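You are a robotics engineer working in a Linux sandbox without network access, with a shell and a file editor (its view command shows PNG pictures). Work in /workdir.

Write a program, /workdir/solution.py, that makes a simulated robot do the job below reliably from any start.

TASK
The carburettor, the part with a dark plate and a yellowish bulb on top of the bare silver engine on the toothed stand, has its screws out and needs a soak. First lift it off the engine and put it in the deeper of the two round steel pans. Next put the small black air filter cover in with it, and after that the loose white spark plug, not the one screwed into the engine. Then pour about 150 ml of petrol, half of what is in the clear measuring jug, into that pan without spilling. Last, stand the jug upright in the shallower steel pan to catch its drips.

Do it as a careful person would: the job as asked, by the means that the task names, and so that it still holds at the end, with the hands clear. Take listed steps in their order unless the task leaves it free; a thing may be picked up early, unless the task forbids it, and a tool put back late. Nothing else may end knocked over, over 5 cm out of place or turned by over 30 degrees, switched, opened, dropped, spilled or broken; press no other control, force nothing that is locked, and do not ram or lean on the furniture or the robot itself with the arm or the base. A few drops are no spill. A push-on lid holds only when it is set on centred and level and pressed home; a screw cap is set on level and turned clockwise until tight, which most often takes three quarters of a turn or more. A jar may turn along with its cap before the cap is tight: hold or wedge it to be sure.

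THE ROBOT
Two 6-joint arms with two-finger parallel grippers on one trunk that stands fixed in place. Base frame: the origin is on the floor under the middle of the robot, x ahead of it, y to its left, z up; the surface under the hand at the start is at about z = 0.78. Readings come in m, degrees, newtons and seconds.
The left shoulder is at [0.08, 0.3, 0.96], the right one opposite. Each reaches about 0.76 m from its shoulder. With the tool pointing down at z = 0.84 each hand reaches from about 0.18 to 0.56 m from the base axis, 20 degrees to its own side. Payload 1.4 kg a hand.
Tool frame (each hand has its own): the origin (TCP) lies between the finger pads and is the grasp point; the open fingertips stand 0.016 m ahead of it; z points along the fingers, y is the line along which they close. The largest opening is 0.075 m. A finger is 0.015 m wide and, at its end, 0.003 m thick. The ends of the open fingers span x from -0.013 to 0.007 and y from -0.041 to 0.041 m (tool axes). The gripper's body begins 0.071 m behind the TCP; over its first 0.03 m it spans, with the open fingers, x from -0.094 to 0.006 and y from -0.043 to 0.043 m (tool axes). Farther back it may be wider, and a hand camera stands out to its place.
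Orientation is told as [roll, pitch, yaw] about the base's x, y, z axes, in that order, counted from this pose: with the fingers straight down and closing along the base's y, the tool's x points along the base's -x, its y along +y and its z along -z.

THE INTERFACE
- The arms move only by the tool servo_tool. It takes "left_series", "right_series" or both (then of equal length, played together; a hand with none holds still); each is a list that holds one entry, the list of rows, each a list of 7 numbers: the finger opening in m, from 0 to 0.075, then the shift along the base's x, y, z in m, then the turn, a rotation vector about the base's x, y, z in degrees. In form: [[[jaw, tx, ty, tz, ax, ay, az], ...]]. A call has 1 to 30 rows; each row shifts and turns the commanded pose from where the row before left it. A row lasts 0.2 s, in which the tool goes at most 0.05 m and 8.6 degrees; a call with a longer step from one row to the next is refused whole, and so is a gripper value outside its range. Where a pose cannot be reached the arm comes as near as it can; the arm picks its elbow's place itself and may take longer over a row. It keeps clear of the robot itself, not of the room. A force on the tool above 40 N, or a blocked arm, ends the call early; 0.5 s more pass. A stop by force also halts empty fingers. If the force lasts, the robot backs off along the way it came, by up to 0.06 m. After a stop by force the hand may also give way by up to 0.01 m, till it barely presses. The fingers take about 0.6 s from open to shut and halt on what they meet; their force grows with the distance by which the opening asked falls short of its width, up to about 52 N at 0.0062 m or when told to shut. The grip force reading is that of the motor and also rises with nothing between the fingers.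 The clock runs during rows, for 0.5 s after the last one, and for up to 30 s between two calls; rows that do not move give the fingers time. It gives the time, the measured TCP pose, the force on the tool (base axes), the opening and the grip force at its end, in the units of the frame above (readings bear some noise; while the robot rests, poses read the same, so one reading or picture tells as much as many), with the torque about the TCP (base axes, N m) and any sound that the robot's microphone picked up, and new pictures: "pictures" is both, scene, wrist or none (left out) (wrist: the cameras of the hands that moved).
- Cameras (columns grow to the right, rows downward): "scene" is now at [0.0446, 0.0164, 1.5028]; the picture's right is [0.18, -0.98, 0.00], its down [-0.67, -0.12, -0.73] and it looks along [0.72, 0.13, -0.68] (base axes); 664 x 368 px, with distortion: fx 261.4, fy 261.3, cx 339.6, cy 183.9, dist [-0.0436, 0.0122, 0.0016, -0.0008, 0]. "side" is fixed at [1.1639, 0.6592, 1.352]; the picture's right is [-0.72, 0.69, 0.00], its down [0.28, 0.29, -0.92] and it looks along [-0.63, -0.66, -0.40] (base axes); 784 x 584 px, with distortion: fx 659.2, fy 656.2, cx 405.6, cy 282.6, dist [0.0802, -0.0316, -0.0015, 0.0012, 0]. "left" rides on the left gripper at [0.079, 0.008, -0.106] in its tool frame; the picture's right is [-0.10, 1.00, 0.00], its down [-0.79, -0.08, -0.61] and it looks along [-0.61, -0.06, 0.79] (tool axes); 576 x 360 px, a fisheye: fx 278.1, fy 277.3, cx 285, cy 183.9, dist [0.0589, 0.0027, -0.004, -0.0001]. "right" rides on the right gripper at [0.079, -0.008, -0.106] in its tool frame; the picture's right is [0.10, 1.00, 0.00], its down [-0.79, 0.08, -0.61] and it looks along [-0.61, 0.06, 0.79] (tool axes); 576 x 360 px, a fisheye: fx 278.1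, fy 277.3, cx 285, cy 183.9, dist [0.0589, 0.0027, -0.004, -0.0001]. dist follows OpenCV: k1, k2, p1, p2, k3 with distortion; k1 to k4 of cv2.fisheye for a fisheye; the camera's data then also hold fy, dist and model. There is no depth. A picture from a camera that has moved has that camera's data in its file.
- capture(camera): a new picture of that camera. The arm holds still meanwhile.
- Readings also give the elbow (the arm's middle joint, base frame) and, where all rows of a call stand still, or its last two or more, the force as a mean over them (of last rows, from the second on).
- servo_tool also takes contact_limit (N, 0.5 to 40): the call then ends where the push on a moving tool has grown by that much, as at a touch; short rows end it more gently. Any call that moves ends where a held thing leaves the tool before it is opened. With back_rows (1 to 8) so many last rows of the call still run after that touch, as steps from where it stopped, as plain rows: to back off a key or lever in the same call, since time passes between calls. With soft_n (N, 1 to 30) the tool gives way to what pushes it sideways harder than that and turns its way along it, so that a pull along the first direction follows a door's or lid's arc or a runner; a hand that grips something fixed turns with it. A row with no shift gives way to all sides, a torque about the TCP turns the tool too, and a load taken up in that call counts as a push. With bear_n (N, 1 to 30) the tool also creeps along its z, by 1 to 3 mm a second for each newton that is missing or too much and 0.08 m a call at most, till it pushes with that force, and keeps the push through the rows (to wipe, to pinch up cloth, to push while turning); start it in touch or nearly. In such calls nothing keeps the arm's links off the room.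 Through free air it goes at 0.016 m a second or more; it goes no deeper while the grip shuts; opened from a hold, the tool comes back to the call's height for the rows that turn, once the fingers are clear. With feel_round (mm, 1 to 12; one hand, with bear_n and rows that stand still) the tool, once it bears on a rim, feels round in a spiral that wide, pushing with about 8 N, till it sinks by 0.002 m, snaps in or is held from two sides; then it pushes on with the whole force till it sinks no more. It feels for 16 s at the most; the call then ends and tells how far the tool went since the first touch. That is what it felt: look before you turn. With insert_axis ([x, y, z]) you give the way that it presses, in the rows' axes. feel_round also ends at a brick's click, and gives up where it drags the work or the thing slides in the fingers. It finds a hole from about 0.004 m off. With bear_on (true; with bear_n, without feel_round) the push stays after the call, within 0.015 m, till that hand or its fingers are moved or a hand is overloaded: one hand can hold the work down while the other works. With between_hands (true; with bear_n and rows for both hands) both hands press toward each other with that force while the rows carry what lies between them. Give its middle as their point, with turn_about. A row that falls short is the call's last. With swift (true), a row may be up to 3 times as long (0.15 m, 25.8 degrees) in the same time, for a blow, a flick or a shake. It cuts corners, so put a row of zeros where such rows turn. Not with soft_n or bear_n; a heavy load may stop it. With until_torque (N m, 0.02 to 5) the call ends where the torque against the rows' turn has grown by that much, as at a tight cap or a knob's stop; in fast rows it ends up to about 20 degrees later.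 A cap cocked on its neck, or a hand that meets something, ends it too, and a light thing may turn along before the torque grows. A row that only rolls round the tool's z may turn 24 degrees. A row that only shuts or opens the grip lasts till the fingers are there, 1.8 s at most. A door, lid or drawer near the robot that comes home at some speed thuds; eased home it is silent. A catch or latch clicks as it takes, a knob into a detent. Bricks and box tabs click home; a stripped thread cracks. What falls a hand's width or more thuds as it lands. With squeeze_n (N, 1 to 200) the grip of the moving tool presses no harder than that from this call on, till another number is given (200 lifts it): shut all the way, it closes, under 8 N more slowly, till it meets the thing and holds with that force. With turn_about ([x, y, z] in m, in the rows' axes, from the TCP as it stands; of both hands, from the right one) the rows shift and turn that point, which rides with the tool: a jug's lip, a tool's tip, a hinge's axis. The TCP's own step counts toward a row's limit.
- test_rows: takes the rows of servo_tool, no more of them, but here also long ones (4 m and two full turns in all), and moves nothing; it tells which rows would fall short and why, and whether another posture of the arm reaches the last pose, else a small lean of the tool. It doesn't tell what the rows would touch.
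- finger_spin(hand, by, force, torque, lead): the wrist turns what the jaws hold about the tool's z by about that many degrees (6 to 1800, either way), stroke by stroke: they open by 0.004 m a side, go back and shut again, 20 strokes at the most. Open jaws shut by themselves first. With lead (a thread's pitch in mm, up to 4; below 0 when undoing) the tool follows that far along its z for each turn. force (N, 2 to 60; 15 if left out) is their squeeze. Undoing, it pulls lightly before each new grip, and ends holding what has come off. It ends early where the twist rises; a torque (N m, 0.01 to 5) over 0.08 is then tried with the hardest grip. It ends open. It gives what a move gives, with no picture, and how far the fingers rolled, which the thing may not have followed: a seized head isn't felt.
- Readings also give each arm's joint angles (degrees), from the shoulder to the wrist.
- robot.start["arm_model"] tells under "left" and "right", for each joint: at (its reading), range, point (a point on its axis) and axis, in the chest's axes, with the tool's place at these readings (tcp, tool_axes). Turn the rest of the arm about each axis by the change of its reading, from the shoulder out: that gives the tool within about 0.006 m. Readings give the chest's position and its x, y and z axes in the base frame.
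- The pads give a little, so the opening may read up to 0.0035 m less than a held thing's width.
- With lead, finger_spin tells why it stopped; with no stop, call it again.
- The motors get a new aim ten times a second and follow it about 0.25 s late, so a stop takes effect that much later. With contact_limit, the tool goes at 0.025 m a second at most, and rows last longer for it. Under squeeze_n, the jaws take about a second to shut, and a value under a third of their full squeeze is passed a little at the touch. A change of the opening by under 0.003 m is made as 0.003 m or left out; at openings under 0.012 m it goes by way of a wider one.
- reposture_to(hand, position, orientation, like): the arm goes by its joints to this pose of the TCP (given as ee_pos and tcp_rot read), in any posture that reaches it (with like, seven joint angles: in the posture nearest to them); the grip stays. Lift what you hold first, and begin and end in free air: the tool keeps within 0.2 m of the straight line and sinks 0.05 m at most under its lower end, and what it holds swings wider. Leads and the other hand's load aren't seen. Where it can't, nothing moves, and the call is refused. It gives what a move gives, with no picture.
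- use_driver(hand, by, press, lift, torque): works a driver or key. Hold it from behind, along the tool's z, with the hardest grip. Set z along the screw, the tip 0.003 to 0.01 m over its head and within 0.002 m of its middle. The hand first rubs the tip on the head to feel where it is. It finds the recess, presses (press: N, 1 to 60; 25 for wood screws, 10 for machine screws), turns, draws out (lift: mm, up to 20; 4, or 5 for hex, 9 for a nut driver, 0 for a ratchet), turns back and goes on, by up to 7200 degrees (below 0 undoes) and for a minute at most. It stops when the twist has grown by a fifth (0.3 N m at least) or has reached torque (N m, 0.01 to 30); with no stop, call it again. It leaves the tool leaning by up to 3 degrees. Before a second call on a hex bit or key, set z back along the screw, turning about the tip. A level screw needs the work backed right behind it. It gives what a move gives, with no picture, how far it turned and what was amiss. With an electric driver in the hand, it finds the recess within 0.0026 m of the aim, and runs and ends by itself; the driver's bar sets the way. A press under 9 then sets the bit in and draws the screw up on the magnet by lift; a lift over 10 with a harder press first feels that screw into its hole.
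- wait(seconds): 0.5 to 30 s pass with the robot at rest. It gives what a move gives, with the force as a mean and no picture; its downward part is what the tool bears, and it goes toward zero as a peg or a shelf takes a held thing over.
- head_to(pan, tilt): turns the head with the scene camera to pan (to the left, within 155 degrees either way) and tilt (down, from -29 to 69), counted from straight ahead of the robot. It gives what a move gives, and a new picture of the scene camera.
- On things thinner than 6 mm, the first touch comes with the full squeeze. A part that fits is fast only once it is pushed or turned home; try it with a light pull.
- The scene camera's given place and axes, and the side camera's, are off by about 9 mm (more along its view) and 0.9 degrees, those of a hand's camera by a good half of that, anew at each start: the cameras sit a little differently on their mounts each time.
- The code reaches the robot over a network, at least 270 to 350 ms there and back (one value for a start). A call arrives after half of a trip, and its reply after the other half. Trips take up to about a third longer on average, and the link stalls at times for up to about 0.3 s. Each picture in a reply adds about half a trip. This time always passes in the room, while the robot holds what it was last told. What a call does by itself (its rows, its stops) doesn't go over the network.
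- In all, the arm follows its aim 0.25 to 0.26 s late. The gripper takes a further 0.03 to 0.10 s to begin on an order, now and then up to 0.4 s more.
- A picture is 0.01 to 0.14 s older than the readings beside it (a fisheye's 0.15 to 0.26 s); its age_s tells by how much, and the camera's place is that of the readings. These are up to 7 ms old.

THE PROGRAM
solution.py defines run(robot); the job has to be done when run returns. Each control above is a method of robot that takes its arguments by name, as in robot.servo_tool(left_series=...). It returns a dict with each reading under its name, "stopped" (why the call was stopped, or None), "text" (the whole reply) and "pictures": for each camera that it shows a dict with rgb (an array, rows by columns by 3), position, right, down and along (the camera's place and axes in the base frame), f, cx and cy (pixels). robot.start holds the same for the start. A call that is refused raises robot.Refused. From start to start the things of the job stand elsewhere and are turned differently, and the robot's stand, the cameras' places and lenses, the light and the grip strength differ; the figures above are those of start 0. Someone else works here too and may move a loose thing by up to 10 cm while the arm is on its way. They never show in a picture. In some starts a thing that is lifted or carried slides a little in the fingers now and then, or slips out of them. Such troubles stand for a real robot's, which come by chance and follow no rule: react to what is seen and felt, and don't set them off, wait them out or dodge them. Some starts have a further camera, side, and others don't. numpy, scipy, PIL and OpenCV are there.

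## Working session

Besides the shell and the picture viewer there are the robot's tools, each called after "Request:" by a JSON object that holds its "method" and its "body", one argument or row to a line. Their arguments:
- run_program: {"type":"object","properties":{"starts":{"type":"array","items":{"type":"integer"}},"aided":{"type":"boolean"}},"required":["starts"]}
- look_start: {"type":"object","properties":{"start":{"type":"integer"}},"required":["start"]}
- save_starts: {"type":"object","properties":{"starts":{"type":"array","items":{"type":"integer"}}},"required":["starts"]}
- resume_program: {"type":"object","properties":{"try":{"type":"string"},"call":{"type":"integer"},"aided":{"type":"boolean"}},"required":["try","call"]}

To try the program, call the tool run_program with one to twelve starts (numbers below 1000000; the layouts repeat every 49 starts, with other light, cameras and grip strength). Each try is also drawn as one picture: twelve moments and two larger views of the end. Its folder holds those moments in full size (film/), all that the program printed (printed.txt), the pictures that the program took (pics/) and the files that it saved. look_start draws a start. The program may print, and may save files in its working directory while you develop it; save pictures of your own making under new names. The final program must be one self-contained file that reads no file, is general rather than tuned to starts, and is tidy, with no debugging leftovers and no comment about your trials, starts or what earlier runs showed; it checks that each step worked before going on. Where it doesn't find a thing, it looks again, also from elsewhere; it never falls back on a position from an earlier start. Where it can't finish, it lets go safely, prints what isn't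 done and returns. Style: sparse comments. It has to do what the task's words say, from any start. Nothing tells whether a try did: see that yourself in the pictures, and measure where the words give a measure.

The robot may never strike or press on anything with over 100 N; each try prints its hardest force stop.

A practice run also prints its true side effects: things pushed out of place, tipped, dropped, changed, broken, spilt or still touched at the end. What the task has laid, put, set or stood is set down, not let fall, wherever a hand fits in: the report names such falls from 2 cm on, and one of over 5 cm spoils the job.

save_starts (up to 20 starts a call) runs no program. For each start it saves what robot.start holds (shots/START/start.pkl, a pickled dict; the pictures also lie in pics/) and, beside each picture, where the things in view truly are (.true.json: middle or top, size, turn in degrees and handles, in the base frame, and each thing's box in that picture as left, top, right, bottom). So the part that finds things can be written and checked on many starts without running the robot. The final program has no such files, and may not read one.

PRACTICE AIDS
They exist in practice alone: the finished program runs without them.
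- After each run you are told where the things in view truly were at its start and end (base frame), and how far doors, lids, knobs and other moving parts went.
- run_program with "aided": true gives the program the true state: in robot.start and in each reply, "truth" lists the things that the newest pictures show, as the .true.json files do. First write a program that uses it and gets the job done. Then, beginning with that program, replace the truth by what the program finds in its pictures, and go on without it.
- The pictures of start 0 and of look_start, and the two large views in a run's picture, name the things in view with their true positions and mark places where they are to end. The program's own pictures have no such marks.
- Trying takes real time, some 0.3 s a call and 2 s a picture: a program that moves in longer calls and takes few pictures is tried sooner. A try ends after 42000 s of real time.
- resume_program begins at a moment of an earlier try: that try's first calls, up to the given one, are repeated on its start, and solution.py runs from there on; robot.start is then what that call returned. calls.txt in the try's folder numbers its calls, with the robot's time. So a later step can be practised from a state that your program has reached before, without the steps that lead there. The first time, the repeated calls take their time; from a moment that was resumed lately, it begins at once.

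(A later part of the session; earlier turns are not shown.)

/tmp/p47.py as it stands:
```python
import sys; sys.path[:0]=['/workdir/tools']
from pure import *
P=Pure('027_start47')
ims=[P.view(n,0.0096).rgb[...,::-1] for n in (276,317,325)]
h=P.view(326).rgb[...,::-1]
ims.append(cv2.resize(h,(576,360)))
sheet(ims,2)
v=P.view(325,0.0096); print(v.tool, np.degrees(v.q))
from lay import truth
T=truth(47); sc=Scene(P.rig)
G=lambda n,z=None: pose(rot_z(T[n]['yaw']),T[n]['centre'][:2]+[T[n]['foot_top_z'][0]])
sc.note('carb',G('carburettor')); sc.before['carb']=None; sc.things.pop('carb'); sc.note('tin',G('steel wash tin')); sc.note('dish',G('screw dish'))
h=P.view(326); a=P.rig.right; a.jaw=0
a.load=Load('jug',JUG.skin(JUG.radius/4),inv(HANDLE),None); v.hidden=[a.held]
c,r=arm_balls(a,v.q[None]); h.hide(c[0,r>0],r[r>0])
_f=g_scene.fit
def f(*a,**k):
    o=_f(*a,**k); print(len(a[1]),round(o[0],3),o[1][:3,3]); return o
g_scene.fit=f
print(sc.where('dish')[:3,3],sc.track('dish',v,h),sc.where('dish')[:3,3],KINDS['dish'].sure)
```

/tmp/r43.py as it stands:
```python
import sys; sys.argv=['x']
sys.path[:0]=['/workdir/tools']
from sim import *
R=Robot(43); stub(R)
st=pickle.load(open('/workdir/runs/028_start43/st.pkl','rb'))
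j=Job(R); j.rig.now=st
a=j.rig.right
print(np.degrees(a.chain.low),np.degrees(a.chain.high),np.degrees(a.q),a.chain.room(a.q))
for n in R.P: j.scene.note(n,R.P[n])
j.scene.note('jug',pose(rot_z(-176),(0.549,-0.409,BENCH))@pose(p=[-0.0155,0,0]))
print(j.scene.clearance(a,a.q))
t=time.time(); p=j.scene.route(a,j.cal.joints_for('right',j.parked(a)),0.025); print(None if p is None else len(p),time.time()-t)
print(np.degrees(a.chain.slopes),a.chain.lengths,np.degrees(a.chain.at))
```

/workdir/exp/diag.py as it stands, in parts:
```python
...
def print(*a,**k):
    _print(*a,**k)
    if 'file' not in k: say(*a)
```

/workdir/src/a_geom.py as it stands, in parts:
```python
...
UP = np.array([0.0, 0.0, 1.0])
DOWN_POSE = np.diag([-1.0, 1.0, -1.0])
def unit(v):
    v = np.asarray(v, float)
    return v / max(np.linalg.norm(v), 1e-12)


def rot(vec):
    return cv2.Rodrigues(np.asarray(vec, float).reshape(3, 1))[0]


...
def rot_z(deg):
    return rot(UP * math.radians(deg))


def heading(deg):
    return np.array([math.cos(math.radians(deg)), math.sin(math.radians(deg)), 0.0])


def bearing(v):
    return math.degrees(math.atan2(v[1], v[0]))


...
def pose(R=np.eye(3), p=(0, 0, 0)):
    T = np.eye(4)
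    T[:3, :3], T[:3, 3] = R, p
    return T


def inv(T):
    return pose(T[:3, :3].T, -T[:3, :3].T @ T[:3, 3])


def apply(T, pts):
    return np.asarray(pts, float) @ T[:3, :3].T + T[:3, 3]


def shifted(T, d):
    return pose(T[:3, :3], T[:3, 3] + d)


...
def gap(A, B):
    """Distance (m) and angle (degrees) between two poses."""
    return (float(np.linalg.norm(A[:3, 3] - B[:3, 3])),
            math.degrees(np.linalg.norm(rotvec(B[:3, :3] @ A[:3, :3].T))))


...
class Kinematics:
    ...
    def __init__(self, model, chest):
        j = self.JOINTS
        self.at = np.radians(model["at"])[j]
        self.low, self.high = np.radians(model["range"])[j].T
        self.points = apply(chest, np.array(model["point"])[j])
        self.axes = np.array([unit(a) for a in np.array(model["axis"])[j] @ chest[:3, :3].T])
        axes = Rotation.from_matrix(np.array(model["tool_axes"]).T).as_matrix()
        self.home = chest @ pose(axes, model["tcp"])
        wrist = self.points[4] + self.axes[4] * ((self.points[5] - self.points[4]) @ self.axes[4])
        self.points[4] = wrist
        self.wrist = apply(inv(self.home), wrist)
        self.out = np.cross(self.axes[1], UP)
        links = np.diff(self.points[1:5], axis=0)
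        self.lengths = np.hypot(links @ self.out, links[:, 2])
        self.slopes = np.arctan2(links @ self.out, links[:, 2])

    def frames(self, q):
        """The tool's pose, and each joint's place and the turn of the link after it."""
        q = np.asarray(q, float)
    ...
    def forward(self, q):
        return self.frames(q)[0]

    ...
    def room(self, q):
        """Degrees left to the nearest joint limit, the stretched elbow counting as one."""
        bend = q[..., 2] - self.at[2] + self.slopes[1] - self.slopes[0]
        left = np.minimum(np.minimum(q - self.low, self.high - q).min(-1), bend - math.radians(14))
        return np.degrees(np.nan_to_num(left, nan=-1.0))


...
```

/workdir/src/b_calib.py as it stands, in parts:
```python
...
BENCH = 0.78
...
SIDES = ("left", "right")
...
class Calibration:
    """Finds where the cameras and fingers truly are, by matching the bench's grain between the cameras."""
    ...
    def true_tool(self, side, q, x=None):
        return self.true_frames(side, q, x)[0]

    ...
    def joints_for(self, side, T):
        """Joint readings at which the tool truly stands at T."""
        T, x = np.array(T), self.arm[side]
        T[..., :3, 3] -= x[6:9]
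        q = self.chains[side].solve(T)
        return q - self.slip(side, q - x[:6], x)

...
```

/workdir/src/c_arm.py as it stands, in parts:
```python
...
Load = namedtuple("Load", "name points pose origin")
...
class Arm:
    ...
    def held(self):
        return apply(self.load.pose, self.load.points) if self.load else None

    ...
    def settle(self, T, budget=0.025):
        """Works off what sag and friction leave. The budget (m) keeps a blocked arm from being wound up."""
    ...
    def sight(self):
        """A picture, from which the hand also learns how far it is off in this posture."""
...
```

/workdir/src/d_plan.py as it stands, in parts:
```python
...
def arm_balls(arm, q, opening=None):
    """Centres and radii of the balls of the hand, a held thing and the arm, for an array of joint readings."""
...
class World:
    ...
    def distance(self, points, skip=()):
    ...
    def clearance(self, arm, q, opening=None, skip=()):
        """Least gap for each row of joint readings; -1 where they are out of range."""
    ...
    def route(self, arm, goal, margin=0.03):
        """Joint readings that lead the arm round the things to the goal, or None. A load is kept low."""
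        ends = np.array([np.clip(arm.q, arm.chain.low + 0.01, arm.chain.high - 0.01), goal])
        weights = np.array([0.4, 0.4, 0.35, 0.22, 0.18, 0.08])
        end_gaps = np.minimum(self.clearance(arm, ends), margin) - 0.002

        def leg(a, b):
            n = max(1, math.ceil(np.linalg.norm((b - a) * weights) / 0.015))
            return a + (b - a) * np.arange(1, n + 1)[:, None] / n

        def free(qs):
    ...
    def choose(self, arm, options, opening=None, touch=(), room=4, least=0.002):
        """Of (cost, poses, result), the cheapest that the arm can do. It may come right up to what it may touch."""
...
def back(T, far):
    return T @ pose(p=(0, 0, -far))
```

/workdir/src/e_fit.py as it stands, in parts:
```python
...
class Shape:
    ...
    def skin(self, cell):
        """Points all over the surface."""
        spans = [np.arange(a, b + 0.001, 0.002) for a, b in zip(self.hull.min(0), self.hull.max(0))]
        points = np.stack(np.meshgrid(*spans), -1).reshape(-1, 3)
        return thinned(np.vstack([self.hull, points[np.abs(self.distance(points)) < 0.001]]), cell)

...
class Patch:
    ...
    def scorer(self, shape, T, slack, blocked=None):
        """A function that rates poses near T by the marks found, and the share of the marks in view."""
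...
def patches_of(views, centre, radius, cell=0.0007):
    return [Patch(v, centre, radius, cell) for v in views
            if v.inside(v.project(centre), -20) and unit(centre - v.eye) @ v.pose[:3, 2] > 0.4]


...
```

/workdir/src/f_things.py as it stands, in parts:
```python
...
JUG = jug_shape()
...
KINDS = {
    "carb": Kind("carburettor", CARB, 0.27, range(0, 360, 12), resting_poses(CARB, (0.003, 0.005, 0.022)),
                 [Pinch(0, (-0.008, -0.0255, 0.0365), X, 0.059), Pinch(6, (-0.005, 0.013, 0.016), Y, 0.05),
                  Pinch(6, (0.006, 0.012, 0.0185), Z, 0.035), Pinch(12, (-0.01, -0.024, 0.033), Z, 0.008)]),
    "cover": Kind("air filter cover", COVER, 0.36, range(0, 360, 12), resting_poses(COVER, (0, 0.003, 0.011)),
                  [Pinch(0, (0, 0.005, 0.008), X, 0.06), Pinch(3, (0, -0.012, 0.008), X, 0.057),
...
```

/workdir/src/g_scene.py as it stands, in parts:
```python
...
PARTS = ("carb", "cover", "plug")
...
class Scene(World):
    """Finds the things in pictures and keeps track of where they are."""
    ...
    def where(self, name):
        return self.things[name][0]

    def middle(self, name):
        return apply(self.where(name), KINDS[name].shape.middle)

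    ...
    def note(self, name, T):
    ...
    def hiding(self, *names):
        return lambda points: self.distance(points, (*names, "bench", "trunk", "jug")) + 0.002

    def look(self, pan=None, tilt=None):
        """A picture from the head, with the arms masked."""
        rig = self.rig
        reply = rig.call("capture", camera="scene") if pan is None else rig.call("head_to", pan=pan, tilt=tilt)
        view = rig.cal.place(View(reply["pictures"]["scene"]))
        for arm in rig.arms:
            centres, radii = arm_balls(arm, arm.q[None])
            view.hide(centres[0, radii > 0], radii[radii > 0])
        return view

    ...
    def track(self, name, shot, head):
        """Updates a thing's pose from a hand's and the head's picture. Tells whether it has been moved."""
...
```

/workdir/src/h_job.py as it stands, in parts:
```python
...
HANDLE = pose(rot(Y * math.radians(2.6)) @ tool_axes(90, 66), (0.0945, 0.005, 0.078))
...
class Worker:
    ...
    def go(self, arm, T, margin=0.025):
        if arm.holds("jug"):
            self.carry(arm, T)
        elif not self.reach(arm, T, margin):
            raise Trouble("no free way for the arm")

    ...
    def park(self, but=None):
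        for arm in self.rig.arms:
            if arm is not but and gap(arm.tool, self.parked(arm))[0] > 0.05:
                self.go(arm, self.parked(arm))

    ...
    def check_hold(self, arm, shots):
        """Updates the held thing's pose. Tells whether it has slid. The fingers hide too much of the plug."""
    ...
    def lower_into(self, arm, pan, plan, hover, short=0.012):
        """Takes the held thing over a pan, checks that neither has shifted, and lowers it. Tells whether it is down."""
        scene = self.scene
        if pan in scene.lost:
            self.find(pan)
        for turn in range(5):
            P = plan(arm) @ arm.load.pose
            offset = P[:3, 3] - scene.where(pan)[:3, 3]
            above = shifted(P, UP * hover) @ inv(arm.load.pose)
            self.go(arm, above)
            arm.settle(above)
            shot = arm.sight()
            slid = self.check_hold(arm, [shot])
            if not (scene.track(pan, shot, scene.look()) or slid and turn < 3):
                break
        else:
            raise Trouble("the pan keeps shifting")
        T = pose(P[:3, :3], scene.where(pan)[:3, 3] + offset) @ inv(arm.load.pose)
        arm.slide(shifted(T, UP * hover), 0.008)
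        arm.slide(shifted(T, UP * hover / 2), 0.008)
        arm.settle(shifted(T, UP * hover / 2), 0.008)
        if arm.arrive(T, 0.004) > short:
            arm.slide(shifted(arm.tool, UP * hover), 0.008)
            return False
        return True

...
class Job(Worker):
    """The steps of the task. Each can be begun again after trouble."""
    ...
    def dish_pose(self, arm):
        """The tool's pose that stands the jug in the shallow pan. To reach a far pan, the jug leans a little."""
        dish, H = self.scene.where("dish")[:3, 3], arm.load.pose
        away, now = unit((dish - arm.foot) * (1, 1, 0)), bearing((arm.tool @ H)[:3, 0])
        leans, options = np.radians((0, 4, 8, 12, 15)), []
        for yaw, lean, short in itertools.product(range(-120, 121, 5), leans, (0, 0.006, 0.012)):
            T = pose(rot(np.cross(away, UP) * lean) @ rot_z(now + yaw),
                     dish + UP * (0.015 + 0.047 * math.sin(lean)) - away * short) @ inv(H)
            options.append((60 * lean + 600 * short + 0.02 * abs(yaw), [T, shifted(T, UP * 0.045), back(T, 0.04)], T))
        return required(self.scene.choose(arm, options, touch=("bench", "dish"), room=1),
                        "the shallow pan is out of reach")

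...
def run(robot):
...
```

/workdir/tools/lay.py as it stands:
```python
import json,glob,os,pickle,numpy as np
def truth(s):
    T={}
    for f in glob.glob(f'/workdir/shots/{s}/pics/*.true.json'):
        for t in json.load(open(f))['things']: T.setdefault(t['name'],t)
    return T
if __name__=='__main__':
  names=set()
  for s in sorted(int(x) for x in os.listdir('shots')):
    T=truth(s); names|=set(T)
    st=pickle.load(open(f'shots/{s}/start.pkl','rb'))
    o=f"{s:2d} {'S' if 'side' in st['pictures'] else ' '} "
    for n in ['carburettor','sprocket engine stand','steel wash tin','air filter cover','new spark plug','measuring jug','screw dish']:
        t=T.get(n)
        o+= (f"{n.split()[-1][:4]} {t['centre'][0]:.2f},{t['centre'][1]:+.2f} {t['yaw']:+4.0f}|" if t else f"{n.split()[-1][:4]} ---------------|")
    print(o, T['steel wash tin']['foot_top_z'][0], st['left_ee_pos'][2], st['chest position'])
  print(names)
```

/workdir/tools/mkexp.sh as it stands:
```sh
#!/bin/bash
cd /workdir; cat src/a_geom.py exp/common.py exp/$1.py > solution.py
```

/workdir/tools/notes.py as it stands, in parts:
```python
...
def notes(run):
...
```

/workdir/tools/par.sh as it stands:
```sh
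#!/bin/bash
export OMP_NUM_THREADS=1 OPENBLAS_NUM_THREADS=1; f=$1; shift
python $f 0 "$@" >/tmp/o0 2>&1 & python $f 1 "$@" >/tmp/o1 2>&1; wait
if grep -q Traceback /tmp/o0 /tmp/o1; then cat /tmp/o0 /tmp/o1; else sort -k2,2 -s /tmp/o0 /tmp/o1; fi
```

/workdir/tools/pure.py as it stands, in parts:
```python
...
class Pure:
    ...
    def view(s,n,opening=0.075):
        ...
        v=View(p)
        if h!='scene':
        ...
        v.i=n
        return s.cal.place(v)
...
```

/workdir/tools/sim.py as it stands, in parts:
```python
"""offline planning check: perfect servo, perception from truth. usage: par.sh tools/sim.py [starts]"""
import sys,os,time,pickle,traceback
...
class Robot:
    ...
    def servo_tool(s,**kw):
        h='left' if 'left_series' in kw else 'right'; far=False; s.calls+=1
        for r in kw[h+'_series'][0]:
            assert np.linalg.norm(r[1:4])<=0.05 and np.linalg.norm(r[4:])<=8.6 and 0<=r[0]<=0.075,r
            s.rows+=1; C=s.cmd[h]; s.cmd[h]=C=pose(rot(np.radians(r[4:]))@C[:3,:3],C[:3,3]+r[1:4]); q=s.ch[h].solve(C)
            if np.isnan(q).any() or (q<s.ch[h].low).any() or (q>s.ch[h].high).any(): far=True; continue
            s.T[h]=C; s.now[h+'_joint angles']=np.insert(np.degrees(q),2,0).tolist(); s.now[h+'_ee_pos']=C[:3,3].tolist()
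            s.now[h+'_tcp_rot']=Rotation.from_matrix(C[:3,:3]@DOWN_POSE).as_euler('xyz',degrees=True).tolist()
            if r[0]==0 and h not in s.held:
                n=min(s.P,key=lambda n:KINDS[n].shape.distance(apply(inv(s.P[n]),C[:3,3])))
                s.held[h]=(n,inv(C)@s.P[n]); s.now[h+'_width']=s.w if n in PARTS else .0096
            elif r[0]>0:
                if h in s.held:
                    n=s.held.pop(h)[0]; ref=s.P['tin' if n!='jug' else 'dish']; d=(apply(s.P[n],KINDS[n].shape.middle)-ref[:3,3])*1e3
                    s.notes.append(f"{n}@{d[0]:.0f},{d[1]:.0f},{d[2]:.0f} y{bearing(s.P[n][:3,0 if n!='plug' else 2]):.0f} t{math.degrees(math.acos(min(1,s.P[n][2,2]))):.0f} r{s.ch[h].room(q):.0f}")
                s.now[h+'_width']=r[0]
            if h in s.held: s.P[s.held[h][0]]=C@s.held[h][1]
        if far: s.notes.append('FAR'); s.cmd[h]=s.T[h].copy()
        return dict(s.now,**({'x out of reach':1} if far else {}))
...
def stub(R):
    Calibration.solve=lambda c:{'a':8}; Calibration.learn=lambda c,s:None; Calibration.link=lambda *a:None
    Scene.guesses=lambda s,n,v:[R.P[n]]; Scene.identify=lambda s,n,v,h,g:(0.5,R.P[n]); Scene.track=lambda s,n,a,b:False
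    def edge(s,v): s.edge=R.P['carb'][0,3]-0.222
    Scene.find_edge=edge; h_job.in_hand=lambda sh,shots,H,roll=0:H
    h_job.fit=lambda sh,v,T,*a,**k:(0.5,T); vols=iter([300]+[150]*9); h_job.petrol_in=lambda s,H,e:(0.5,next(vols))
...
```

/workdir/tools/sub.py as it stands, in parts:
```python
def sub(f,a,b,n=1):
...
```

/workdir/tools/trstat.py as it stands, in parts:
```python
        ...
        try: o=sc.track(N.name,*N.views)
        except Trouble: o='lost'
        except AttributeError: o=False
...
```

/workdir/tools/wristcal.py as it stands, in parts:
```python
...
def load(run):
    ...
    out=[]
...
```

```bash
cd /workdir && cat > /tmp/mv.py <<'E'
import pickle,glob,numpy as np
N=['air filter cover','new spark plug','steel wash tin','screw dish','measuring jug']
n=0
for f in sorted(glob.glob('/workdir/runs/0[12]*/log.pkl')):
    try: L=pickle.load(open(f,'rb'))
    except Exception: continue
    if len(L)<150: continue
    last={}; n+=1; done=set()
    for i,(c,k,o) in enumerate(L):
        for t in o.get('truth') or []:
            m=t['name']
            if m in N and m not in done:
                p=np.array(t['centre'])
                if m in last and np.linalg.norm(p-last[m])>0.025:
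                    done.add(m)
                    if abs(p[2]-last[m][2])<0.003 and np.linalg.norm(p-last[m])<0.11: print(f[14:-8],i,m,last[m][:2],'->',p[:2])
                last[m]=p
print(n)
E
python /tmp/mv.py
```

```text
016_start12 79 air filter cover [0.45  0.338] -> [0.388 0.381]
016_start15 88 air filter cover [0.453 0.349] -> [0.532 0.307]
017_start5 46 steel wash tin [ 0.458 -0.149] -> [ 0.423 -0.121]
017_start9 125 air filter cover [0.393 0.407] -> [0.404 0.349]
018_start18 135 air filter cover [0.485 0.343] -> [0.512 0.33 ]
018_start19 77 steel wash tin [ 0.416 -0.177] -> [ 0.38  -0.243]
018_start26 80 steel wash tin [ 0.41  -0.121] -> [ 0.44  -0.182]
019_start18 334 measuring jug [ 0.387 -0.406] -> [ 0.446 -0.319]
019_start20 267 measuring jug [ 0.51  -0.454] -> [ 0.512 -0.481]
019_start25 45 steel wash tin [ 0.429 -0.155] -> [ 0.405 -0.241]
020_start57 80 steel wash tin [ 0.42  -0.087] -> [ 0.422 -0.112]
020_start76 55 screw dish [ 0.739 -0.313] -> [ 0.746 -0.362]
020_start76 245 measuring jug [ 0.524 -0.396] -> [ 0.528 -0.36 ]
023_start115 103 air filter cover [0.486 0.351] -> [0.563 0.358]
023_start127 159 air filter cover [0.357 0.49 ] -> [0.415 0.519]
024_start234 113 air filter cover [0.493 0.419] -> [0.554 0.412]
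025_start253 245 screw dish [ 0.675 -0.128] -> [ 0.713 -0.072]
025_start256 111 air filter cover [0.518 0.405] -> [0.568 0.395]
025_start266 115 air filter cover [0.611 0.338] -> [0.589 0.426]
026_start296 106 air filter cover [0.499 0.374] -> [0.529 0.456]
026_start303 200 screw dish [ 0.714 -0.262] -> [ 0.68  -0.316]
026_start306 197 screw dish [ 0.648 -0.107] -> [ 0.695 -0.158]
026_start317 106 air filter cover [0.3  0.43] -> [0.318 0.376]
83
```

```bash
cd /workdir && cp -r src old/src_027 && cat > tools/fuzz.py <<'E'
"""offline planner fuzz: sag, friction, offsets, noise, moved things. usage: par.sh tools/fuzz.py from to | par.sh tools/fuzz.py only n n n"""
import sys; sys.path[:0]=['/workdir/tools']
from sim import *
import sim
LAY=sorted(int(x) for x in os.listdir('/workdir/shots'))
RAD={'carb':0.13,'cover':0.05,'plug':0.035,'tin':0.085,'dish':0.075,'jug':0.075}
MASS={'carb':0.2,'cover':0.03,'plug':0.04,'jug':0.35}
class Soft(Robot):
    def __init__(s,seed):
        s.k=LAY[seed%len(LAY)]; super().__init__(s.k); s.rng=r=np.random.default_rng(seed); s.true=Calibration(s.ch,None)
        for h in SIDES:
            x=np.zeros(18); x[:6]=r.normal((0,-.015,.004,0,0,0),(.005,.005,.004,.05,.03,.05)); x[6:9]=r.normal(0,.005,3); x[6]+=.22*x[3]; x[15:]=r.normal((.006,0,0),.003); s.true.arm[h]=x
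        edge=s.P['carb'][0,3]-0.222
        n=r.choice(['cover','tin','dish','jug','plug',''],p=[.15,.15,.15,.15,.05,.35])
        for _ in range(50 if n else 0):
            Q=shifted(s.P[n],heading(r.uniform(0,360))*r.uniform(.04,.1)); Q[:3,:3]=rot_z(r.uniform(-20,20))@Q[:3,:3]
            if Q[0,3]>edge+RAD[n]*0.8 and all(np.hypot(*(Q-s.P[m])[:2,3])>RAD[n]+RAD[m]+.025 for m in s.P if m!=n):
                s.P[n]=Q; s.notes.append(f'moved {n} to {Q[0,3]:.2f},{Q[1,3]:.2f}'); break
        s.q={h:s.ch[h].at.copy() for h in SIDES}; s.gain=r.uniform(.7,1.4); s.w=0; s.minroom=99
    def sag(s,h,q):
        T,pts,links=s.ch[h].frames(q); out=links[0]@s.ch[h].out; m=MASS[s.held[h][0]] if h in s.held else 0
        d=np.array([(T[:3,3]-pts[k])@out for k in (1,2,3)])
        return np.r_[0,s.gain*d*(np.array([.03,.02,.03])+m*np.array([.06,.06,.15])),0,0]
    def servo_tool(s,**kw):
        h='left' if 'left_series' in kw else 'right'; far=False; s.calls+=1; ch=s.ch[h]
        for r in kw[h+'_series'][0]:
            assert np.linalg.norm(r[1:4])<=0.05 and np.linalg.norm(r[4:])<=8.6 and 0<=r[0]<=0.075,r
            s.rows+=1; C=s.cmd[h]; s.cmd[h]=C=pose(rot(np.radians(r[4:]))@C[:3,:3],C[:3,3]+r[1:4])
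            for d in np.arange(0,.1,.001):
                q=ch.solve(shifted(C,d*unit(ch.points[1]-apply(C,ch.wrist))))
                if not np.isnan(q).any(): break
            else: q=s.q[h]
            q=np.clip(q,ch.low,ch.high); e=gap(ch.forward(q),C); far|=e[0]>0.012 or e[1]>5; last=q
            q=q+s.sag(h,q); band=np.radians([.25,.3,.35,.7,.7,.7])*s.rng.uniform(.3,1.2,6)
            s.q[h]=q=np.clip(s.q[h],q-band,q+band); T=ch.forward(q); s.minroom=min(s.minroom,ch.room(q))
            s.now[h+'_joint angles']=np.insert(np.degrees(q),2,0).round(1).tolist(); s.now[h+'_ee_pos']=T[:3,3].tolist()
            s.now[h+'_tcp_rot']=Rotation.from_matrix(T[:3,:3]@DOWN_POSE).as_euler('xyz',degrees=True).tolist()
            C=s.true.true_tool(h,q)
            if r[0]==0 and h not in s.held:
                n=min(s.P,key=lambda n:KINDS[n].shape.distance(apply(inv(s.P[n]),C[:3,3]))); H=inv(C)@s.P[n]
                if n in PARTS and s.rng.random()<.2: H=pose(rot(Y*s.rng.normal(0,.1)),s.rng.normal(0,(.003,0,.002)))@H
                s.held[h]=(n,H); s.now[h+'_width']=s.w if n in PARTS else .0096
            elif r[0]>0:
                if h in s.held:
                    n=s.held.pop(h)[0]; ref=s.P['tin' if n!='jug' else 'dish']; d=(apply(s.P[n],KINDS[n].shape.middle*(n!='jug'))-ref[:3,3])*1e3
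                    s.notes.append(f"{n}@{d[0]:.0f},{d[1]:.0f},{d[2]:.0f} y{bearing(s.P[n][:3,0 if n!='plug' else 2]):.0f} t{math.degrees(math.acos(min(1,s.P[n][2,2]))):.0f} r{ch.room(q):.0f}")
                    if n=='jug': s.P[n]=pose(rot_z(bearing(s.P[n][:3,0])),np.r_[s.P[n][:2,3],BENCH+0.014*(np.hypot(*d[:2])<40)])
                s.now[h+'_width']=r[0]
            if h in s.held: s.P[s.held[h][0]]=C@s.held[h][1]
        if far: s.notes.append('FAR'); s.cmd[h]=ch.forward(last)
        return dict(s.now,**({'x out of reach':1} if far else {}))
def fstub(R):
    stub(R); r=R.rng
    def solve(c): c.arm={h:x.copy() for h,x in R.true.arm.items()}; return {'a':8}
    Calibration.solve=solve; Calibration.refine=lambda *a,**k:0
    def noisy(n,s): T=shifted(R.P[n],r.normal(0,(s,s,0))); T[:3,:3]=rot_z(r.normal(0,s*700))@T[:3,:3]; return T
    Scene.guesses=lambda s,n,v:[noisy(n,.003)]; Scene.identify=lambda s,n,v,h,g:(0.5,noisy(n,.0015))
    Scene.share_seen=lambda *a:1
    h_job.in_hand=lambda sh,shots,H,roll=0:next(iter(R.held.values()))[1] if sh is not JUG else H
def one(seed):
    R=Soft(seed); fstub(R); t=time.process_time(); h_job.print=lambda s:R.notes.append('|'+s+'|')
    try: run(R)
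    except Exception: R.notes.append('CRASH '+traceback.format_exc()[-600:])
    print(f's {seed:4d} L{R.k} cpu {time.process_time()-t:.0f} minroom {R.minroom:.0f}',' ; '.join(R.notes),flush=True); return R
if __name__=='__main__':
    seeds=[int(x) for x in sys.argv[3:]] if sys.argv[2]=='only' else range(int(sys.argv[2]),int(sys.argv[3]))
    for seed in seeds[int(sys.argv[1])::2]: one(seed)
E
cat > tools/fz.sh <<'E'
#!/bin/bash
# fz.sh NAME args -> fuzz/NAME.txt + summary of the troubled seeds
cd /workdir; mkdir -p fuzz; n=$1; shift; bash tools/par.sh tools/fuzz.py "$@" > fuzz/$n.txt
echo "$(grep -c '|Done' fuzz/$n.txt) done of $(grep -c '^s ' fuzz/$n.txt); FAR $(grep -c FAR fuzz/$n.txt)"
python - "$n" <<'P'
import sys,re,itertools
for l in open(f'/workdir/fuzz/{sys.argv[1]}.txt'):
    if 'Trouble' in l or 'CRASH' in l or not l.startswith('s '):
        p=[re.sub(r'@.*','',x) for x in re.sub(r'<[^>]*>( ; )?','',l.strip()).split(' ; ')]
        print('; '.join(k+(f' x{n}' if n>1 else '') for k,g in itertools.groupby(p) for n in [len(list(g))]).replace('Trouble: ','')[:260])
P
E
time bash tools/fz.sh a 0 48
```

```text
47 done of 48; FAR 0
s   27 L28 cpu 18 minroom 3 carb; cover; plug; |the shallow pan is out of reach| x4; |Not done (the shallow pan is out of reach): stand the jug in the shallow pan|; jug
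real	8m9.100s
user	15m36.088s
sys	0m5.443s
```

```bash
cd /workdir && sed 's/<[^>]*> ; //g' fuzz/a.txt | awk '{print}' | grep -E "minroom (-|[0-3] )" | cut -c1-260; python tools/lay.py | cut -c1-150 | grep -E "^(28|43|47)"; grep -o "jug@[^;]*; |Done" fuzz/a.txt | awk '{print $3,$4}' | sort | uniq -c | sort -k2,2 -k3.2n | tr '\n' ' '
```

```text
s    0 L0 cpu 18 minroom 3 moved plug to 0.37,0.21 ; carb@-11,5,25 y-170 t0 r56 ; cover@-14,4,59 y20 t0 r43 ; plug@49,-9,29 y-59 t78 r31 ; jug@-4,1,9 y-116 t1 r27 ; |Done; poured about 150 of 300 ml.|
s    2 L2 cpu 23 minroom 3 moved dish to 0.79,-0.24 ; carb@-8,4,25 y-170 t0 r58 ; cover@-10,4,56 y180 t0 r40 ; plug@48,-7,27 y14 t89 r29 ; jug@-7,-2,12 y-113 t1 r26 ; |Done; poured about 150 of 300 ml.|
s    5 L5 cpu 18 minroom 3 carb@-16,5,21 y-170 t1 r31 ; cover@-17,3,56 y19 t0 r36 ; plug@48,3,29 y-59 t75 r37 ; jug@-282,-177,-2 y-79 t1 r37 ; jug@-8,-0,11 y-72 t0 r43 ; |Done; poured about 150 of 300 ml.|
s   11 L11 cpu 20 minroom 3 moved dish to 0.68,-0.14 ; carb@-12,3,25 y-170 t0 r58 ; cover@-14,1,59 y20 t0 r32 ; plug@48,7,30 y-62 t78 r33 ; jug@-224,-265,-5 y-79 t1 r40 ; jug@-10,-4,8 y-54 t0 r29 ; |Done; poured about 150 of 300 ml.|
s   14 L14 cpu 19 minroom 3 carb@-12,10,25 y-170 t0 r56 ; cover@-16,9,58 y20 t0 r46 ; plug@42,-26,28 y2 t78 r37 ; jug@-225,-296,-3 y-145 t1 r39 ; jug@-5,-2,12 y-70 t1 r51 ; |Done; poured about 150 of 300 ml.|
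s   25 L26 cpu 19 minroom 0 moved jug to 0.30,-0.35 ; carb@-9,4,23 y-170 t0 r57 ; cover@-14,3,57 y-140 t0 r25 ; plug@51,9,34 y-60 t78 r33 ; jug@-374,-274,-0 y-65 t1 r37 ; jug@-10,-3,9 y-61 t0 r43 ; |Done; poured about 150 of 300 ml.|
s   27 L28 cpu 18 minroom 3 carb@-16,2,23 y-160 t0 r29 ; cover@-20,1,53 y-140 t0 r32 ; plug@45,16,38 y-5 t83 r26 ; |Trouble: the shallow pan is out of reach| ; |Trouble: the shallow pan is out of reach| ; |Trouble: the shallow pan is out of reach| ; |Trouble: 
s   28 L29 cpu 21 minroom 3 moved cover to 0.45,0.47 ; carb@-10,-2,24 y-160 t0 r62 ; cover@-13,-6,58 y20 t0 r40 ; plug@50,-1,28 y-72 t78 r41 ; jug@-178,-235,-9 y-46 t1 r37 ; jug@-11,1,9 y-62 t1 r28 ; |Done; poured about 150 of 300 ml.|
s   29 L30 cpu 21 minroom 3 carb@-10,2,25 y-170 t0 r64 ; cover@-11,3,59 y-160 t0 r59 ; plug@45,1,32 y-58 t78 r53 ; jug@-239,-47,-5 y-51 t0 r23 ; jug@-8,1,7 y-71 t0 r28 ; |Done; poured about 150 of 300 ml.|
s   31 L32 cpu 20 minroom 2 carb@-12,8,26 y-170 t0 r43 ; cover@-15,6,59 y-160 t0 r35 ; plug@50,2,35 y-80 t78 r31 ; jug@-289,-289,-6 y-166 t1 r38 ; jug@-5,0,8 y-92 t1 r28 ; |Done; poured about 150 of 300 ml.|
s   42 L43 cpu 20 minroom 3 carb@-16,-1,32 y-140 t0 r44 ; cover@-17,-3,67 y-140 t0 r28 ; plug@37,34,43 y-60 t78 r42 ; jug@-197,-220,-6 y-174 t1 r19 ; jug@-3,3,16 y-91 t1 r27 ; |Done; poured about 150 of 300 ml.|
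28 S carb 0.56,+0.22 -125|stan 0.56,+0.21  -90|tin 0.57,-0.08  +80|cove 0.54,+0.52  -55|plug 0.40,+0.33  -90|jug 0.51,-0.40 -120|dish 0.80,-0.05   +5|
43 S carb 0.51,+0.17 -125|stan 0.51,+0.17  -90|tin 0.56,-0.11  -19|cove 0.40,+0.38  -99|plug 0.35,+0.28  -90|jug 0.56,-0.40  +96|dish 0.76,-0.20  -93|
47 S carb 0.46,+0.22 -125|stan 0.46,+0.21  -90|tin 0.35,-0.10  +97|cove 0.49,+0.43  +72|plug 0.30,+0.33  -90|jug 0.43,-0.43  -83|dish 0.60,-0.04 -122|
      1 t0 r26       1 t0 r36       1 t0 r46       1 t0 r52       2 t0 r27       2 t0 r28       2 t0 r29       2 t0 r30       2 t0 r32       2 t0 r33       2 t0 r60       3 t0 r43       1 t1 r25       1 t1 r33       1 t1 r35       1 t1 r38       1 t1 r41       1 t1 r42       1 t1 r50       1 t1 r51       1 t1 r56       1 t1 r62       2 t1 r26       2 t1 r27       2 t1 r31       3 t1 r29       3 t1 r30       4 t1 r28 
```

```bash
cd /workdir && cat > /tmp/d.py <<'E'
import sys; sys.argv=['x']; sys.path[:0]=['/workdir/tools']
from fuzz import *
D=sorted((round(float(np.hypot(*(Robot(k).P['dish'][:2,3]-(0.08,-0.3)))),3),k) for k in LAY); print(D[-14:],D[:2])
print('tin',sorted((round(float(np.hypot(*(Robot(k).P['tin'][:2,3]-(0.08,0.3)))),3),k) for k in LAY)[-6:])
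print('jug',sorted((round(float(np.hypot(*(Robot(k).P['jug'][:2,3]-(0.08,-0.3)))),3),k) for k in LAY)[-6:])
for seed in (27,75,123,171,219,267):
    R=Soft(seed); fstub(R); j=Job(R); j.cal.solve(); a=j.rig.right; a.jaw=0; H=inv(HANDLE); a.load=Load('jug',JUG.skin(JUG.radius/4),H,None)
    for n in ('carb','tin'): j.scene.note(n,R.P[n])
    away=unit((R.P['dish'][:3,3]-a.foot)*(1,1,0)); out=[]
    for lean in np.radians((0,8,15,20,25)):
        best=None
        for d in np.arange(0.66,0.84,0.003):
            dish=a.foot*(1,1,0)+away*d+UP*BENCH; j.scene.note('dish',pose(p=dish))
            yaws=np.arange(-180,0,5)
            q=j.cal.joints_for('right',[pose(rot(np.cross(away,UP)*lean)@rot_z(y),dish+UP*(0.015+0.047*math.sin(lean)))@inv(H) for y in yaws]); r=a.chain.room(q)
            if r.max()>1: k=r.argmax(); best=f"{d:.3f} y{yaws[k]} c{j.scene.clearance(a,q[k],None,('bench','dish'))[0]*1e3:.0f}/{j.scene.clearance(a,q[k],None,('tin','engine'))[0]*1e3:.0f}"
        out.append(best)
    print(seed,R.true.arm['right'][3].round(3),out)
E
python /tmp/d.py; grep -h "jug\|dish" runs/019_start28/diag.txt | tail -5; grep -n "DISH = " -A4 src/f_things.py;  grep -n "JUG = " -B8 -A8 src/f_things.py
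```

```text
[(0.653, 36), (0.655, 42), (0.657, 2), (0.657, 27), (0.663, 29), (0.669, 25), (0.67, 20), (0.676, 11), (0.676, 32), (0.68, 38), (0.686, 43), (0.706, 0), (0.713, 6), (0.756, 28)] [(0.532, 18), (0.538, 15)]
tin [(0.576, 39), (0.579, 32), (0.583, 19), (0.604, 5), (0.62, 28), (0.632, 43)]
jug [(0.473, 8), (0.473, 20), (0.481, 27), (0.485, 40), (0.497, 43), (0.503, 35)]
27 -0.108 ['0.732 y-105 c4/3', '0.762 y-105 c-12/3', '0.783 y-110 c-21/3', '0.795 y-110 c-17/-3', '0.804 y-110 c-6/-13']
75 -0.065 ['0.741 y-100 c29/3', '0.774 y-100 c-1/3', '0.795 y-105 c-23/3', '0.807 y-105 c-13/-3', '0.816 y-105 c-2/-13']
123 0.007 ['0.753 y-105 c36/3', '0.786 y-105 c6/3', '0.807 y-105 c-15/3', '0.819 y-110 c-19/-3', '0.828 y-110 c-8/-13']
171 -0.024 ['0.756 y-105 c-8/3', '0.786 y-105 c-20/3', '0.807 y-105 c-2/3', '0.819 y-110 c5/-3', '0.828 y-110 c17/-13']
219 -0.032 ['0.750 y-105 c-4/3', '0.780 y-105 c-25/3', '0.801 y-110 c-13/3', '0.813 y-110 c-0/-3', '0.822 y-110 c11/-13']
267 -0.015 ['0.756 y-105 c9/3', '0.789 y-105 c-16/3', '0.810 y-105 c-15/3', '0.822 y-110 c4/-3', '0.831 y-110 c10/-13']
[359] in_hand jug was err 1,-5,1 yaw -3 tilt 25/25 now err 1,-5,1 yaw -3 tilt 25/25 w 0.0096 2s
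[365] in_hand jug was err -1,-0,3 yaw -1 tilt 14/13 now err -1,-0,2 yaw -1 tilt 13/13 w 0.0096 1s
[366] track dish False was err 3,2,1 yaw 0 tilt 1/0 now err 3,2,1 yaw 0 tilt 1/0 1s
[373] release jug [-14. -26.  95.]
[379] after jug 2 0.26 was err -6,-2,1 yaw -4 tilt 0/0 now err 3,-0,-0 yaw -1 tilt 0/0
45:DISH = Shape([(("wall", (0.0655, 0.012), (0.0715, 0.039), 0.002), {EDGE: 0.5}), (("drum", 0.06, (0, 0.013)), {})],
46-             [(ring(0.0724, 0.0408), {EDGE: 1, LIGHT: -0.3}), (ring(0.0635, 0.0135), {EDGE: 0.4})])
47-SCALE_ML = np.arange(9) * 125.0
48-SCALE_Z = np.array([0.0018, 0.0195, 0.0362, 0.0522, 0.0674, 0.082, 0.096, 0.1093, 0.1222])
49-SPOUT = np.array([-0.0695, 0, 0.145])
63-        lines.append((jug_wall((-112, -107, -96 if k % 2 else -103), z), {RED: 1.3}))
64-        lines += [(jug_wall((-93, -85, -67 if k == 7 else -76), z + dz), {RED: 1.3}) for dz in (-0.002, 0.002) if k % 2]
65-    hook = [(0.0932, 0, 0.0355), (0.0964, 0, 0.12), (0.088, 0, 0.1315), (0.06, 0, 0.135)]
66-    return Shape([(("wall", (0.0475, 0.001), (0.0588, 0.1445), 0.001), {EDGE: 0.8})]
67-                 + [(("rod", a, b, np.array([0.005, 0.0095, 0.005])), {EDGE: 1.2}) for a, b in zip(hook, hook[1:])],
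68-                 lines, clear=True)
69-
70-
71:JUG = jug_shape()
72-
73-
74-def petrol_surface(up, volume):
75-    """Where the surface meets the jug's wall at this volume (ml), with up given in the jug's axes."""
76-    r, a, ml = np.meshgrid(np.sqrt((np.arange(12) + 0.5) / 12), AROUND[1:], np.arange(2.5, 1240, 5))
77-    drops = jug_wall(a, np.interp(ml, np.r_[SCALE_ML, 1240], np.r_[SCALE_Z, 0.144]))
78-    drops[..., :2] *= r[..., None]
79-    low, high = (jug_wall(AROUND, z) * (0.972, 0.972, 1) for z in (SCALE_Z[0], 0.144))
```

```bash
cd /workdir && cat > /tmp/d2.py <<'E'
import sys; sys.argv=['x']; sys.path[:0]=['/workdir/tools']
from fuzz import *
def feas(j,a,leans,offs,rolls=(0,)):
    dish=j.scene.where('dish')[:3,3]; away=unit((dish-a.foot)*(1,1,0)); H=a.load.pose; options=[]
    for yaw,lean,off,roll in itertools.product(range(-90,91,5),np.radians(leans),offs,np.radians(rolls)):
        R=rot(np.cross(away,UP)*lean)@rot_z(bearing(away)-90+yaw)@rot(-Y*roll)
        T=pose(R,dish+UP*(0.015+0.047*np.hypot(*R[:2,2]))+off[0]*away+off[1]*np.cross(UP,away))@inv(H)
        options.append((60*lean+80*roll+600*np.hypot(*off)+0.02*abs(yaw),[T,shifted(T,UP*0.045),back(T,0.04)],(yaw,round(math.degrees(lean)),off,round(math.degrees(roll)))))
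    return j.scene.choose(a,options,touch=('bench','dish'),room=1)
V={'now':((0,4,8,12,15),[(0,0),(-.006,0),(-.012,0)]),
   'side':((0,5,10,15,18),[(0,0),(-.006,0),(-.012,0),(-.009,.009),(-.009,-.009)]),
   'roll':((0,5,10,15),[(0,0),(-.006,0),(-.012,0)],(0,6,12))}
bad={k:0 for k in V}
for seed in range(27,27+48*30,48):
    R=Soft(seed); R.P=Robot(28).P; fstub(R); j=Job(R); j.cal.solve(); a=j.rig.right; a.jaw=0; a.load=Load('jug',JUG.skin(JUG.radius/4),inv(HANDLE),None)
    for n in ('carb','tin','dish'): j.scene.note(n,R.P[n])
    j.scene.note('cover',shifted(R.P['tin'],(-0.015,0,0.041)))
    o={k:feas(j,a,*v) for k,v in V.items()}
    for k in V: bad[k]+=o[k] is None
    if seed<400 or o['now'] is None: print(seed,R.true.arm['right'][3].round(3),o)
print(bad)
E
python /tmp/d2.py
```

```text
27 -0.108 {'now': None, 'side': (-10, 18, (-0.009, -0.009), 0), 'roll': None}
75 -0.065 {'now': (-10, 15, (-0.006, 0), 0), 'side': (-10, 18, (0, 0), 0), 'roll': (-10, 15, (-0.006, 0), 0)}
123 0.007 {'now': (-10, 15, (0, 0), 0), 'side': (-5, 18, (0, 0), 0), 'roll': (-10, 15, (0, 0), 0)}
171 -0.024 {'now': (-10, 15, (0, 0), 0), 'side': (-5, 18, (0, 0), 0), 'roll': (-10, 15, (0, 0), 0)}
219 -0.032 {'now': (-10, 15, (0, 0), 0), 'side': (-10, 18, (0, 0), 0), 'roll': (-10, 15, (0, 0), 0)}
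267 -0.015 {'now': (-5, 15, (0, 0), 0), 'side': (-5, 18, (0, 0), 0), 'roll': (-5, 15, (0, 0), 0)}
315 -0.052 {'now': (-10, 15, (-0.006, 0), 0), 'side': (-10, 18, (0, 0), 0), 'roll': (-10, 15, (-0.006, 0), 0)}
363 0.113 {'now': (-5, 12, (0, 0), 0), 'side': (-5, 15, (0, 0), 0), 'roll': (-5, 15, (0, 0), 0)}
{'now': 1, 'side': 0, 'roll': 1}
```

```bash
cd /workdir && cat > /tmp/e.py <<'E'
import sys; sys.path[:0]=['/workdir/tools']
from sub import sub
sub('src/a_geom.py','''        self.slopes = np.arctan2(links @ self.out, links[:, 2])
''','''        self.slopes = np.arctan2(links @ self.out, links[:, 2])
        # A nearly stretched elbow counts as a limit.
        self.low[2] = self.at[2] + self.slopes[0] - self.slopes[1] + math.radians(14)
''')
sub('src/a_geom.py','''        """Degrees left to the nearest joint limit, the stretched elbow counting as one."""
        bend = q[..., 2] - self.at[2] + self.slopes[1] - self.slopes[0]
        left = np.minimum(np.minimum(q - self.low, self.high - q).min(-1), bend - math.radians(14))
        return np.degrees(np.nan_to_num(left, nan=-1.0))
''','''        """Degrees left to the nearest joint limit."""
        return np.degrees(np.nan_to_num(np.minimum(q - self.low, self.high - q).min(-1), nan=-1.0))

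    def within(self, q):
        """The nearest posture inside the limits. Bending the elbow leaves the hand about where it is."""
        q = q + max(0, self.low[2] + 0.01 - q[2]) * np.array([0, -0.5, 1, -0.5, 0, 0])
        return np.clip(q, self.low + 0.01, self.high - 0.01)
''')
sub('src/d_plan.py','np.clip(arm.q, arm.chain.low + 0.01, arm.chain.high - 0.01)','arm.chain.within(arm.q)')
sub('src/g_scene.py','''    def look(self, pan=None''','''    def hidden(self, name, view):
        shape = KINDS[name].shape
        return all(patch.scorer(shape, self.where(name), 0.001, self.hiding(name))[1] < 0.25
                   for patch in patches_of([view], self.middle(name), shape.radius + 0.02))

    def look(self, pan=None''')
sub('src/h_job.py','''            self.go(arm, above)
            arm.settle(above)
            shot = arm.sight()
            slid = self.check_hold(arm, [shot])
            if not (scene.track(pan, shot, scene.look()) or slid and turn < 3):
''','''            self.go(arm, above)
            head = scene.look()
            if scene.hidden(pan, head):
                self.park()
                head = scene.look()
                self.go(arm, above)
            arm.settle(above)
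            shot = arm.sight()
            slid = self.check_hold(arm, [shot])
            if not (scene.track(pan, shot, head) or slid and turn < 3):
''')
sub('src/h_job.py','''        away, now = unit((dish - arm.foot) * (1, 1, 0)), bearing((arm.tool @ H)[:3, 0])
        leans, options = np.radians((0, 4, 8, 12, 15)), []
        for yaw, lean, short in itertools.product(range(-120, 121, 5), leans, (0, 0.006, 0.012)):
            T = pose(rot(np.cross(away, UP) * lean) @ rot_z(now + yaw),
                     dish + UP * (0.015 + 0.047 * math.sin(lean)) - away * short) @ inv(H)
            options.append((60 * lean + 600 * short + 0.02 * abs(yaw), [T, shifted(T, UP * 0.045), back(T, 0.04)], T))
''','''        outward = pose(rot_z(bearing(dish - arm.foot)), dish)
        spots = (0, 0), (-0.006, 0), (-0.012, 0), (-0.009, 0.009), (-0.009, -0.009)
        options = []
        for yaw, lean, spot in itertools.product(range(-180, 1, 5), np.radians((0, 4, 8, 12, 15, 18)), spots):
            T = outward @ pose(rot(-Y * lean) @ rot_z(yaw), (*spot, 0.015 + 0.047 * math.sin(lean))) @ inv(H)
            cost = 40 * lean + 100 * lean ** 2 + 600 * np.hypot(*spot) + 0.04 * abs(yaw + 80)
            options.append((cost, [T, shifted(T, UP * 0.045), back(T, 0.04)], T))
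''')
sub('tools/fuzz.py','Scene.share_seen=lambda *a:1','''def hidden(s,name,view):
        a=next(a for a in s.rig.arms if a.load); c,rad=arm_balls(a,a.q[None]); c=c[0,rad>0]; rad=rad[rad>0]; eye=np.array([0.05,0.01,1.5])
        P=s.where(name)[:3,3]+[heading(x)*0.075+UP*0.04 for x in range(0,360,10)]; u=(P-eye)/np.linalg.norm(P-eye,axis=1)[:,None]
        sh=(np.linalg.norm(np.cross(u[:,None],c-eye),axis=2)>rad+0.008).all(1).mean()
        if sh<0.6: R.notes.append(f'vis {name} {sh:.2f}')
        return sh<0.25 or R.rng.random()<R.chaos*0.1
    Scene.hidden=hidden''')
sub('tools/fuzz.py','q=np.clip(q,ch.low,ch.high);','q=np.clip(q,ch.low*[1,1,0,1,1,1],ch.high);')
sub('tools/fuzz.py','s.minroom=99',"s.minroom=99; s.chaos=float(os.environ.get('CHAOS',0))")
sub('tools/sim.py','Scene.find_edge=edge;','Scene.find_edge=edge; Scene.hidden=lambda *a:False;')
sub('tools/sim.py','(q<s.ch[h].low)','(q<s.ch[h].low*[1,1,0,1,1,1])')
E
python /tmp/e.py; python /tmp/r43.py; cat >> /tmp/p47.py <<'E'
sc.note('dish',G('screw dish')); print('hidden',sc.hidden('dish',h),sc.hidden('tin',h),sc.hidden('dish',P.view(250)), sc.track('dish',v,P.view(250)))
E
python /tmp/p47.py | tail -6; grep -n "\.low\|\.high" src/*.py
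```

```text
[-148.    -88.     27.76  -88.      2.   -118.  ] [173. 118. 175.  88. 178. 118.] [-20.6  57.6  16.4  81.3  75.9 -19.7] -11.360111845408984
[-1.]
42 0.007695436477661133
[  26.866  106.566 -179.121] [0.264 0.252 0.074] [ 0.33 26.85 93.46 60.6  89.67 -0.27]
[ 0.598 -0.043  0.78 ] True [ 0.5703 -0.0223  0.78  ] 0.24
2 0.388 [ 0.5996 -0.0452  0.7796]
2 0.39 [ 0.5994 -0.0453  0.7795]
2 0.233 [ 0.5724 -0.0498  0.7799]
1 0.0 [ 0.598 -0.043  0.78 ]
hidden True False False False
src/a_geom.py:106:        self.low, self.high = np.radians(model["range"])[j].T
src/a_geom.py:119:        self.low[2] = self.at[2] + self.slopes[0] - self.slopes[1] + math.radians(14)
src/a_geom.py:162:        return np.degrees(np.nan_to_num(np.minimum(q - self.low, self.high - q).min(-1), nan=-1.0))
src/a_geom.py:166:        q = q + max(0, self.low[2] + 0.01 - q[2]) * np.array([0, -0.5, 1, -0.5, 0, 0])
src/a_geom.py:167:        return np.clip(q, self.low + 0.01, self.high - 0.01)
src/h_job.py:254:                scene.note(arm.load.name, scene.lowered(arm.tool @ arm.load.pose, arm.load.points))
src/h_job.py:269:            lowest = self.scene.lowered(shifted(Q, UP * 0.08), JUG.skin(0.008), 0.02, ("engine", "trunk"))
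src/h_job.py:379:        if not any(self.lower_into(arm, "tin", self.berth, 0.07, short) for short in (0.012, 0.03)):
src/h_job.py:467:            poses.append(self.scene.lowered(P, skin, 0.012 + 0.008 * early, ("engine", "trunk")))
src/h_job.py:575:        if not self.lower_into(arm, "dish", self.dish_pose, 0.045):
```

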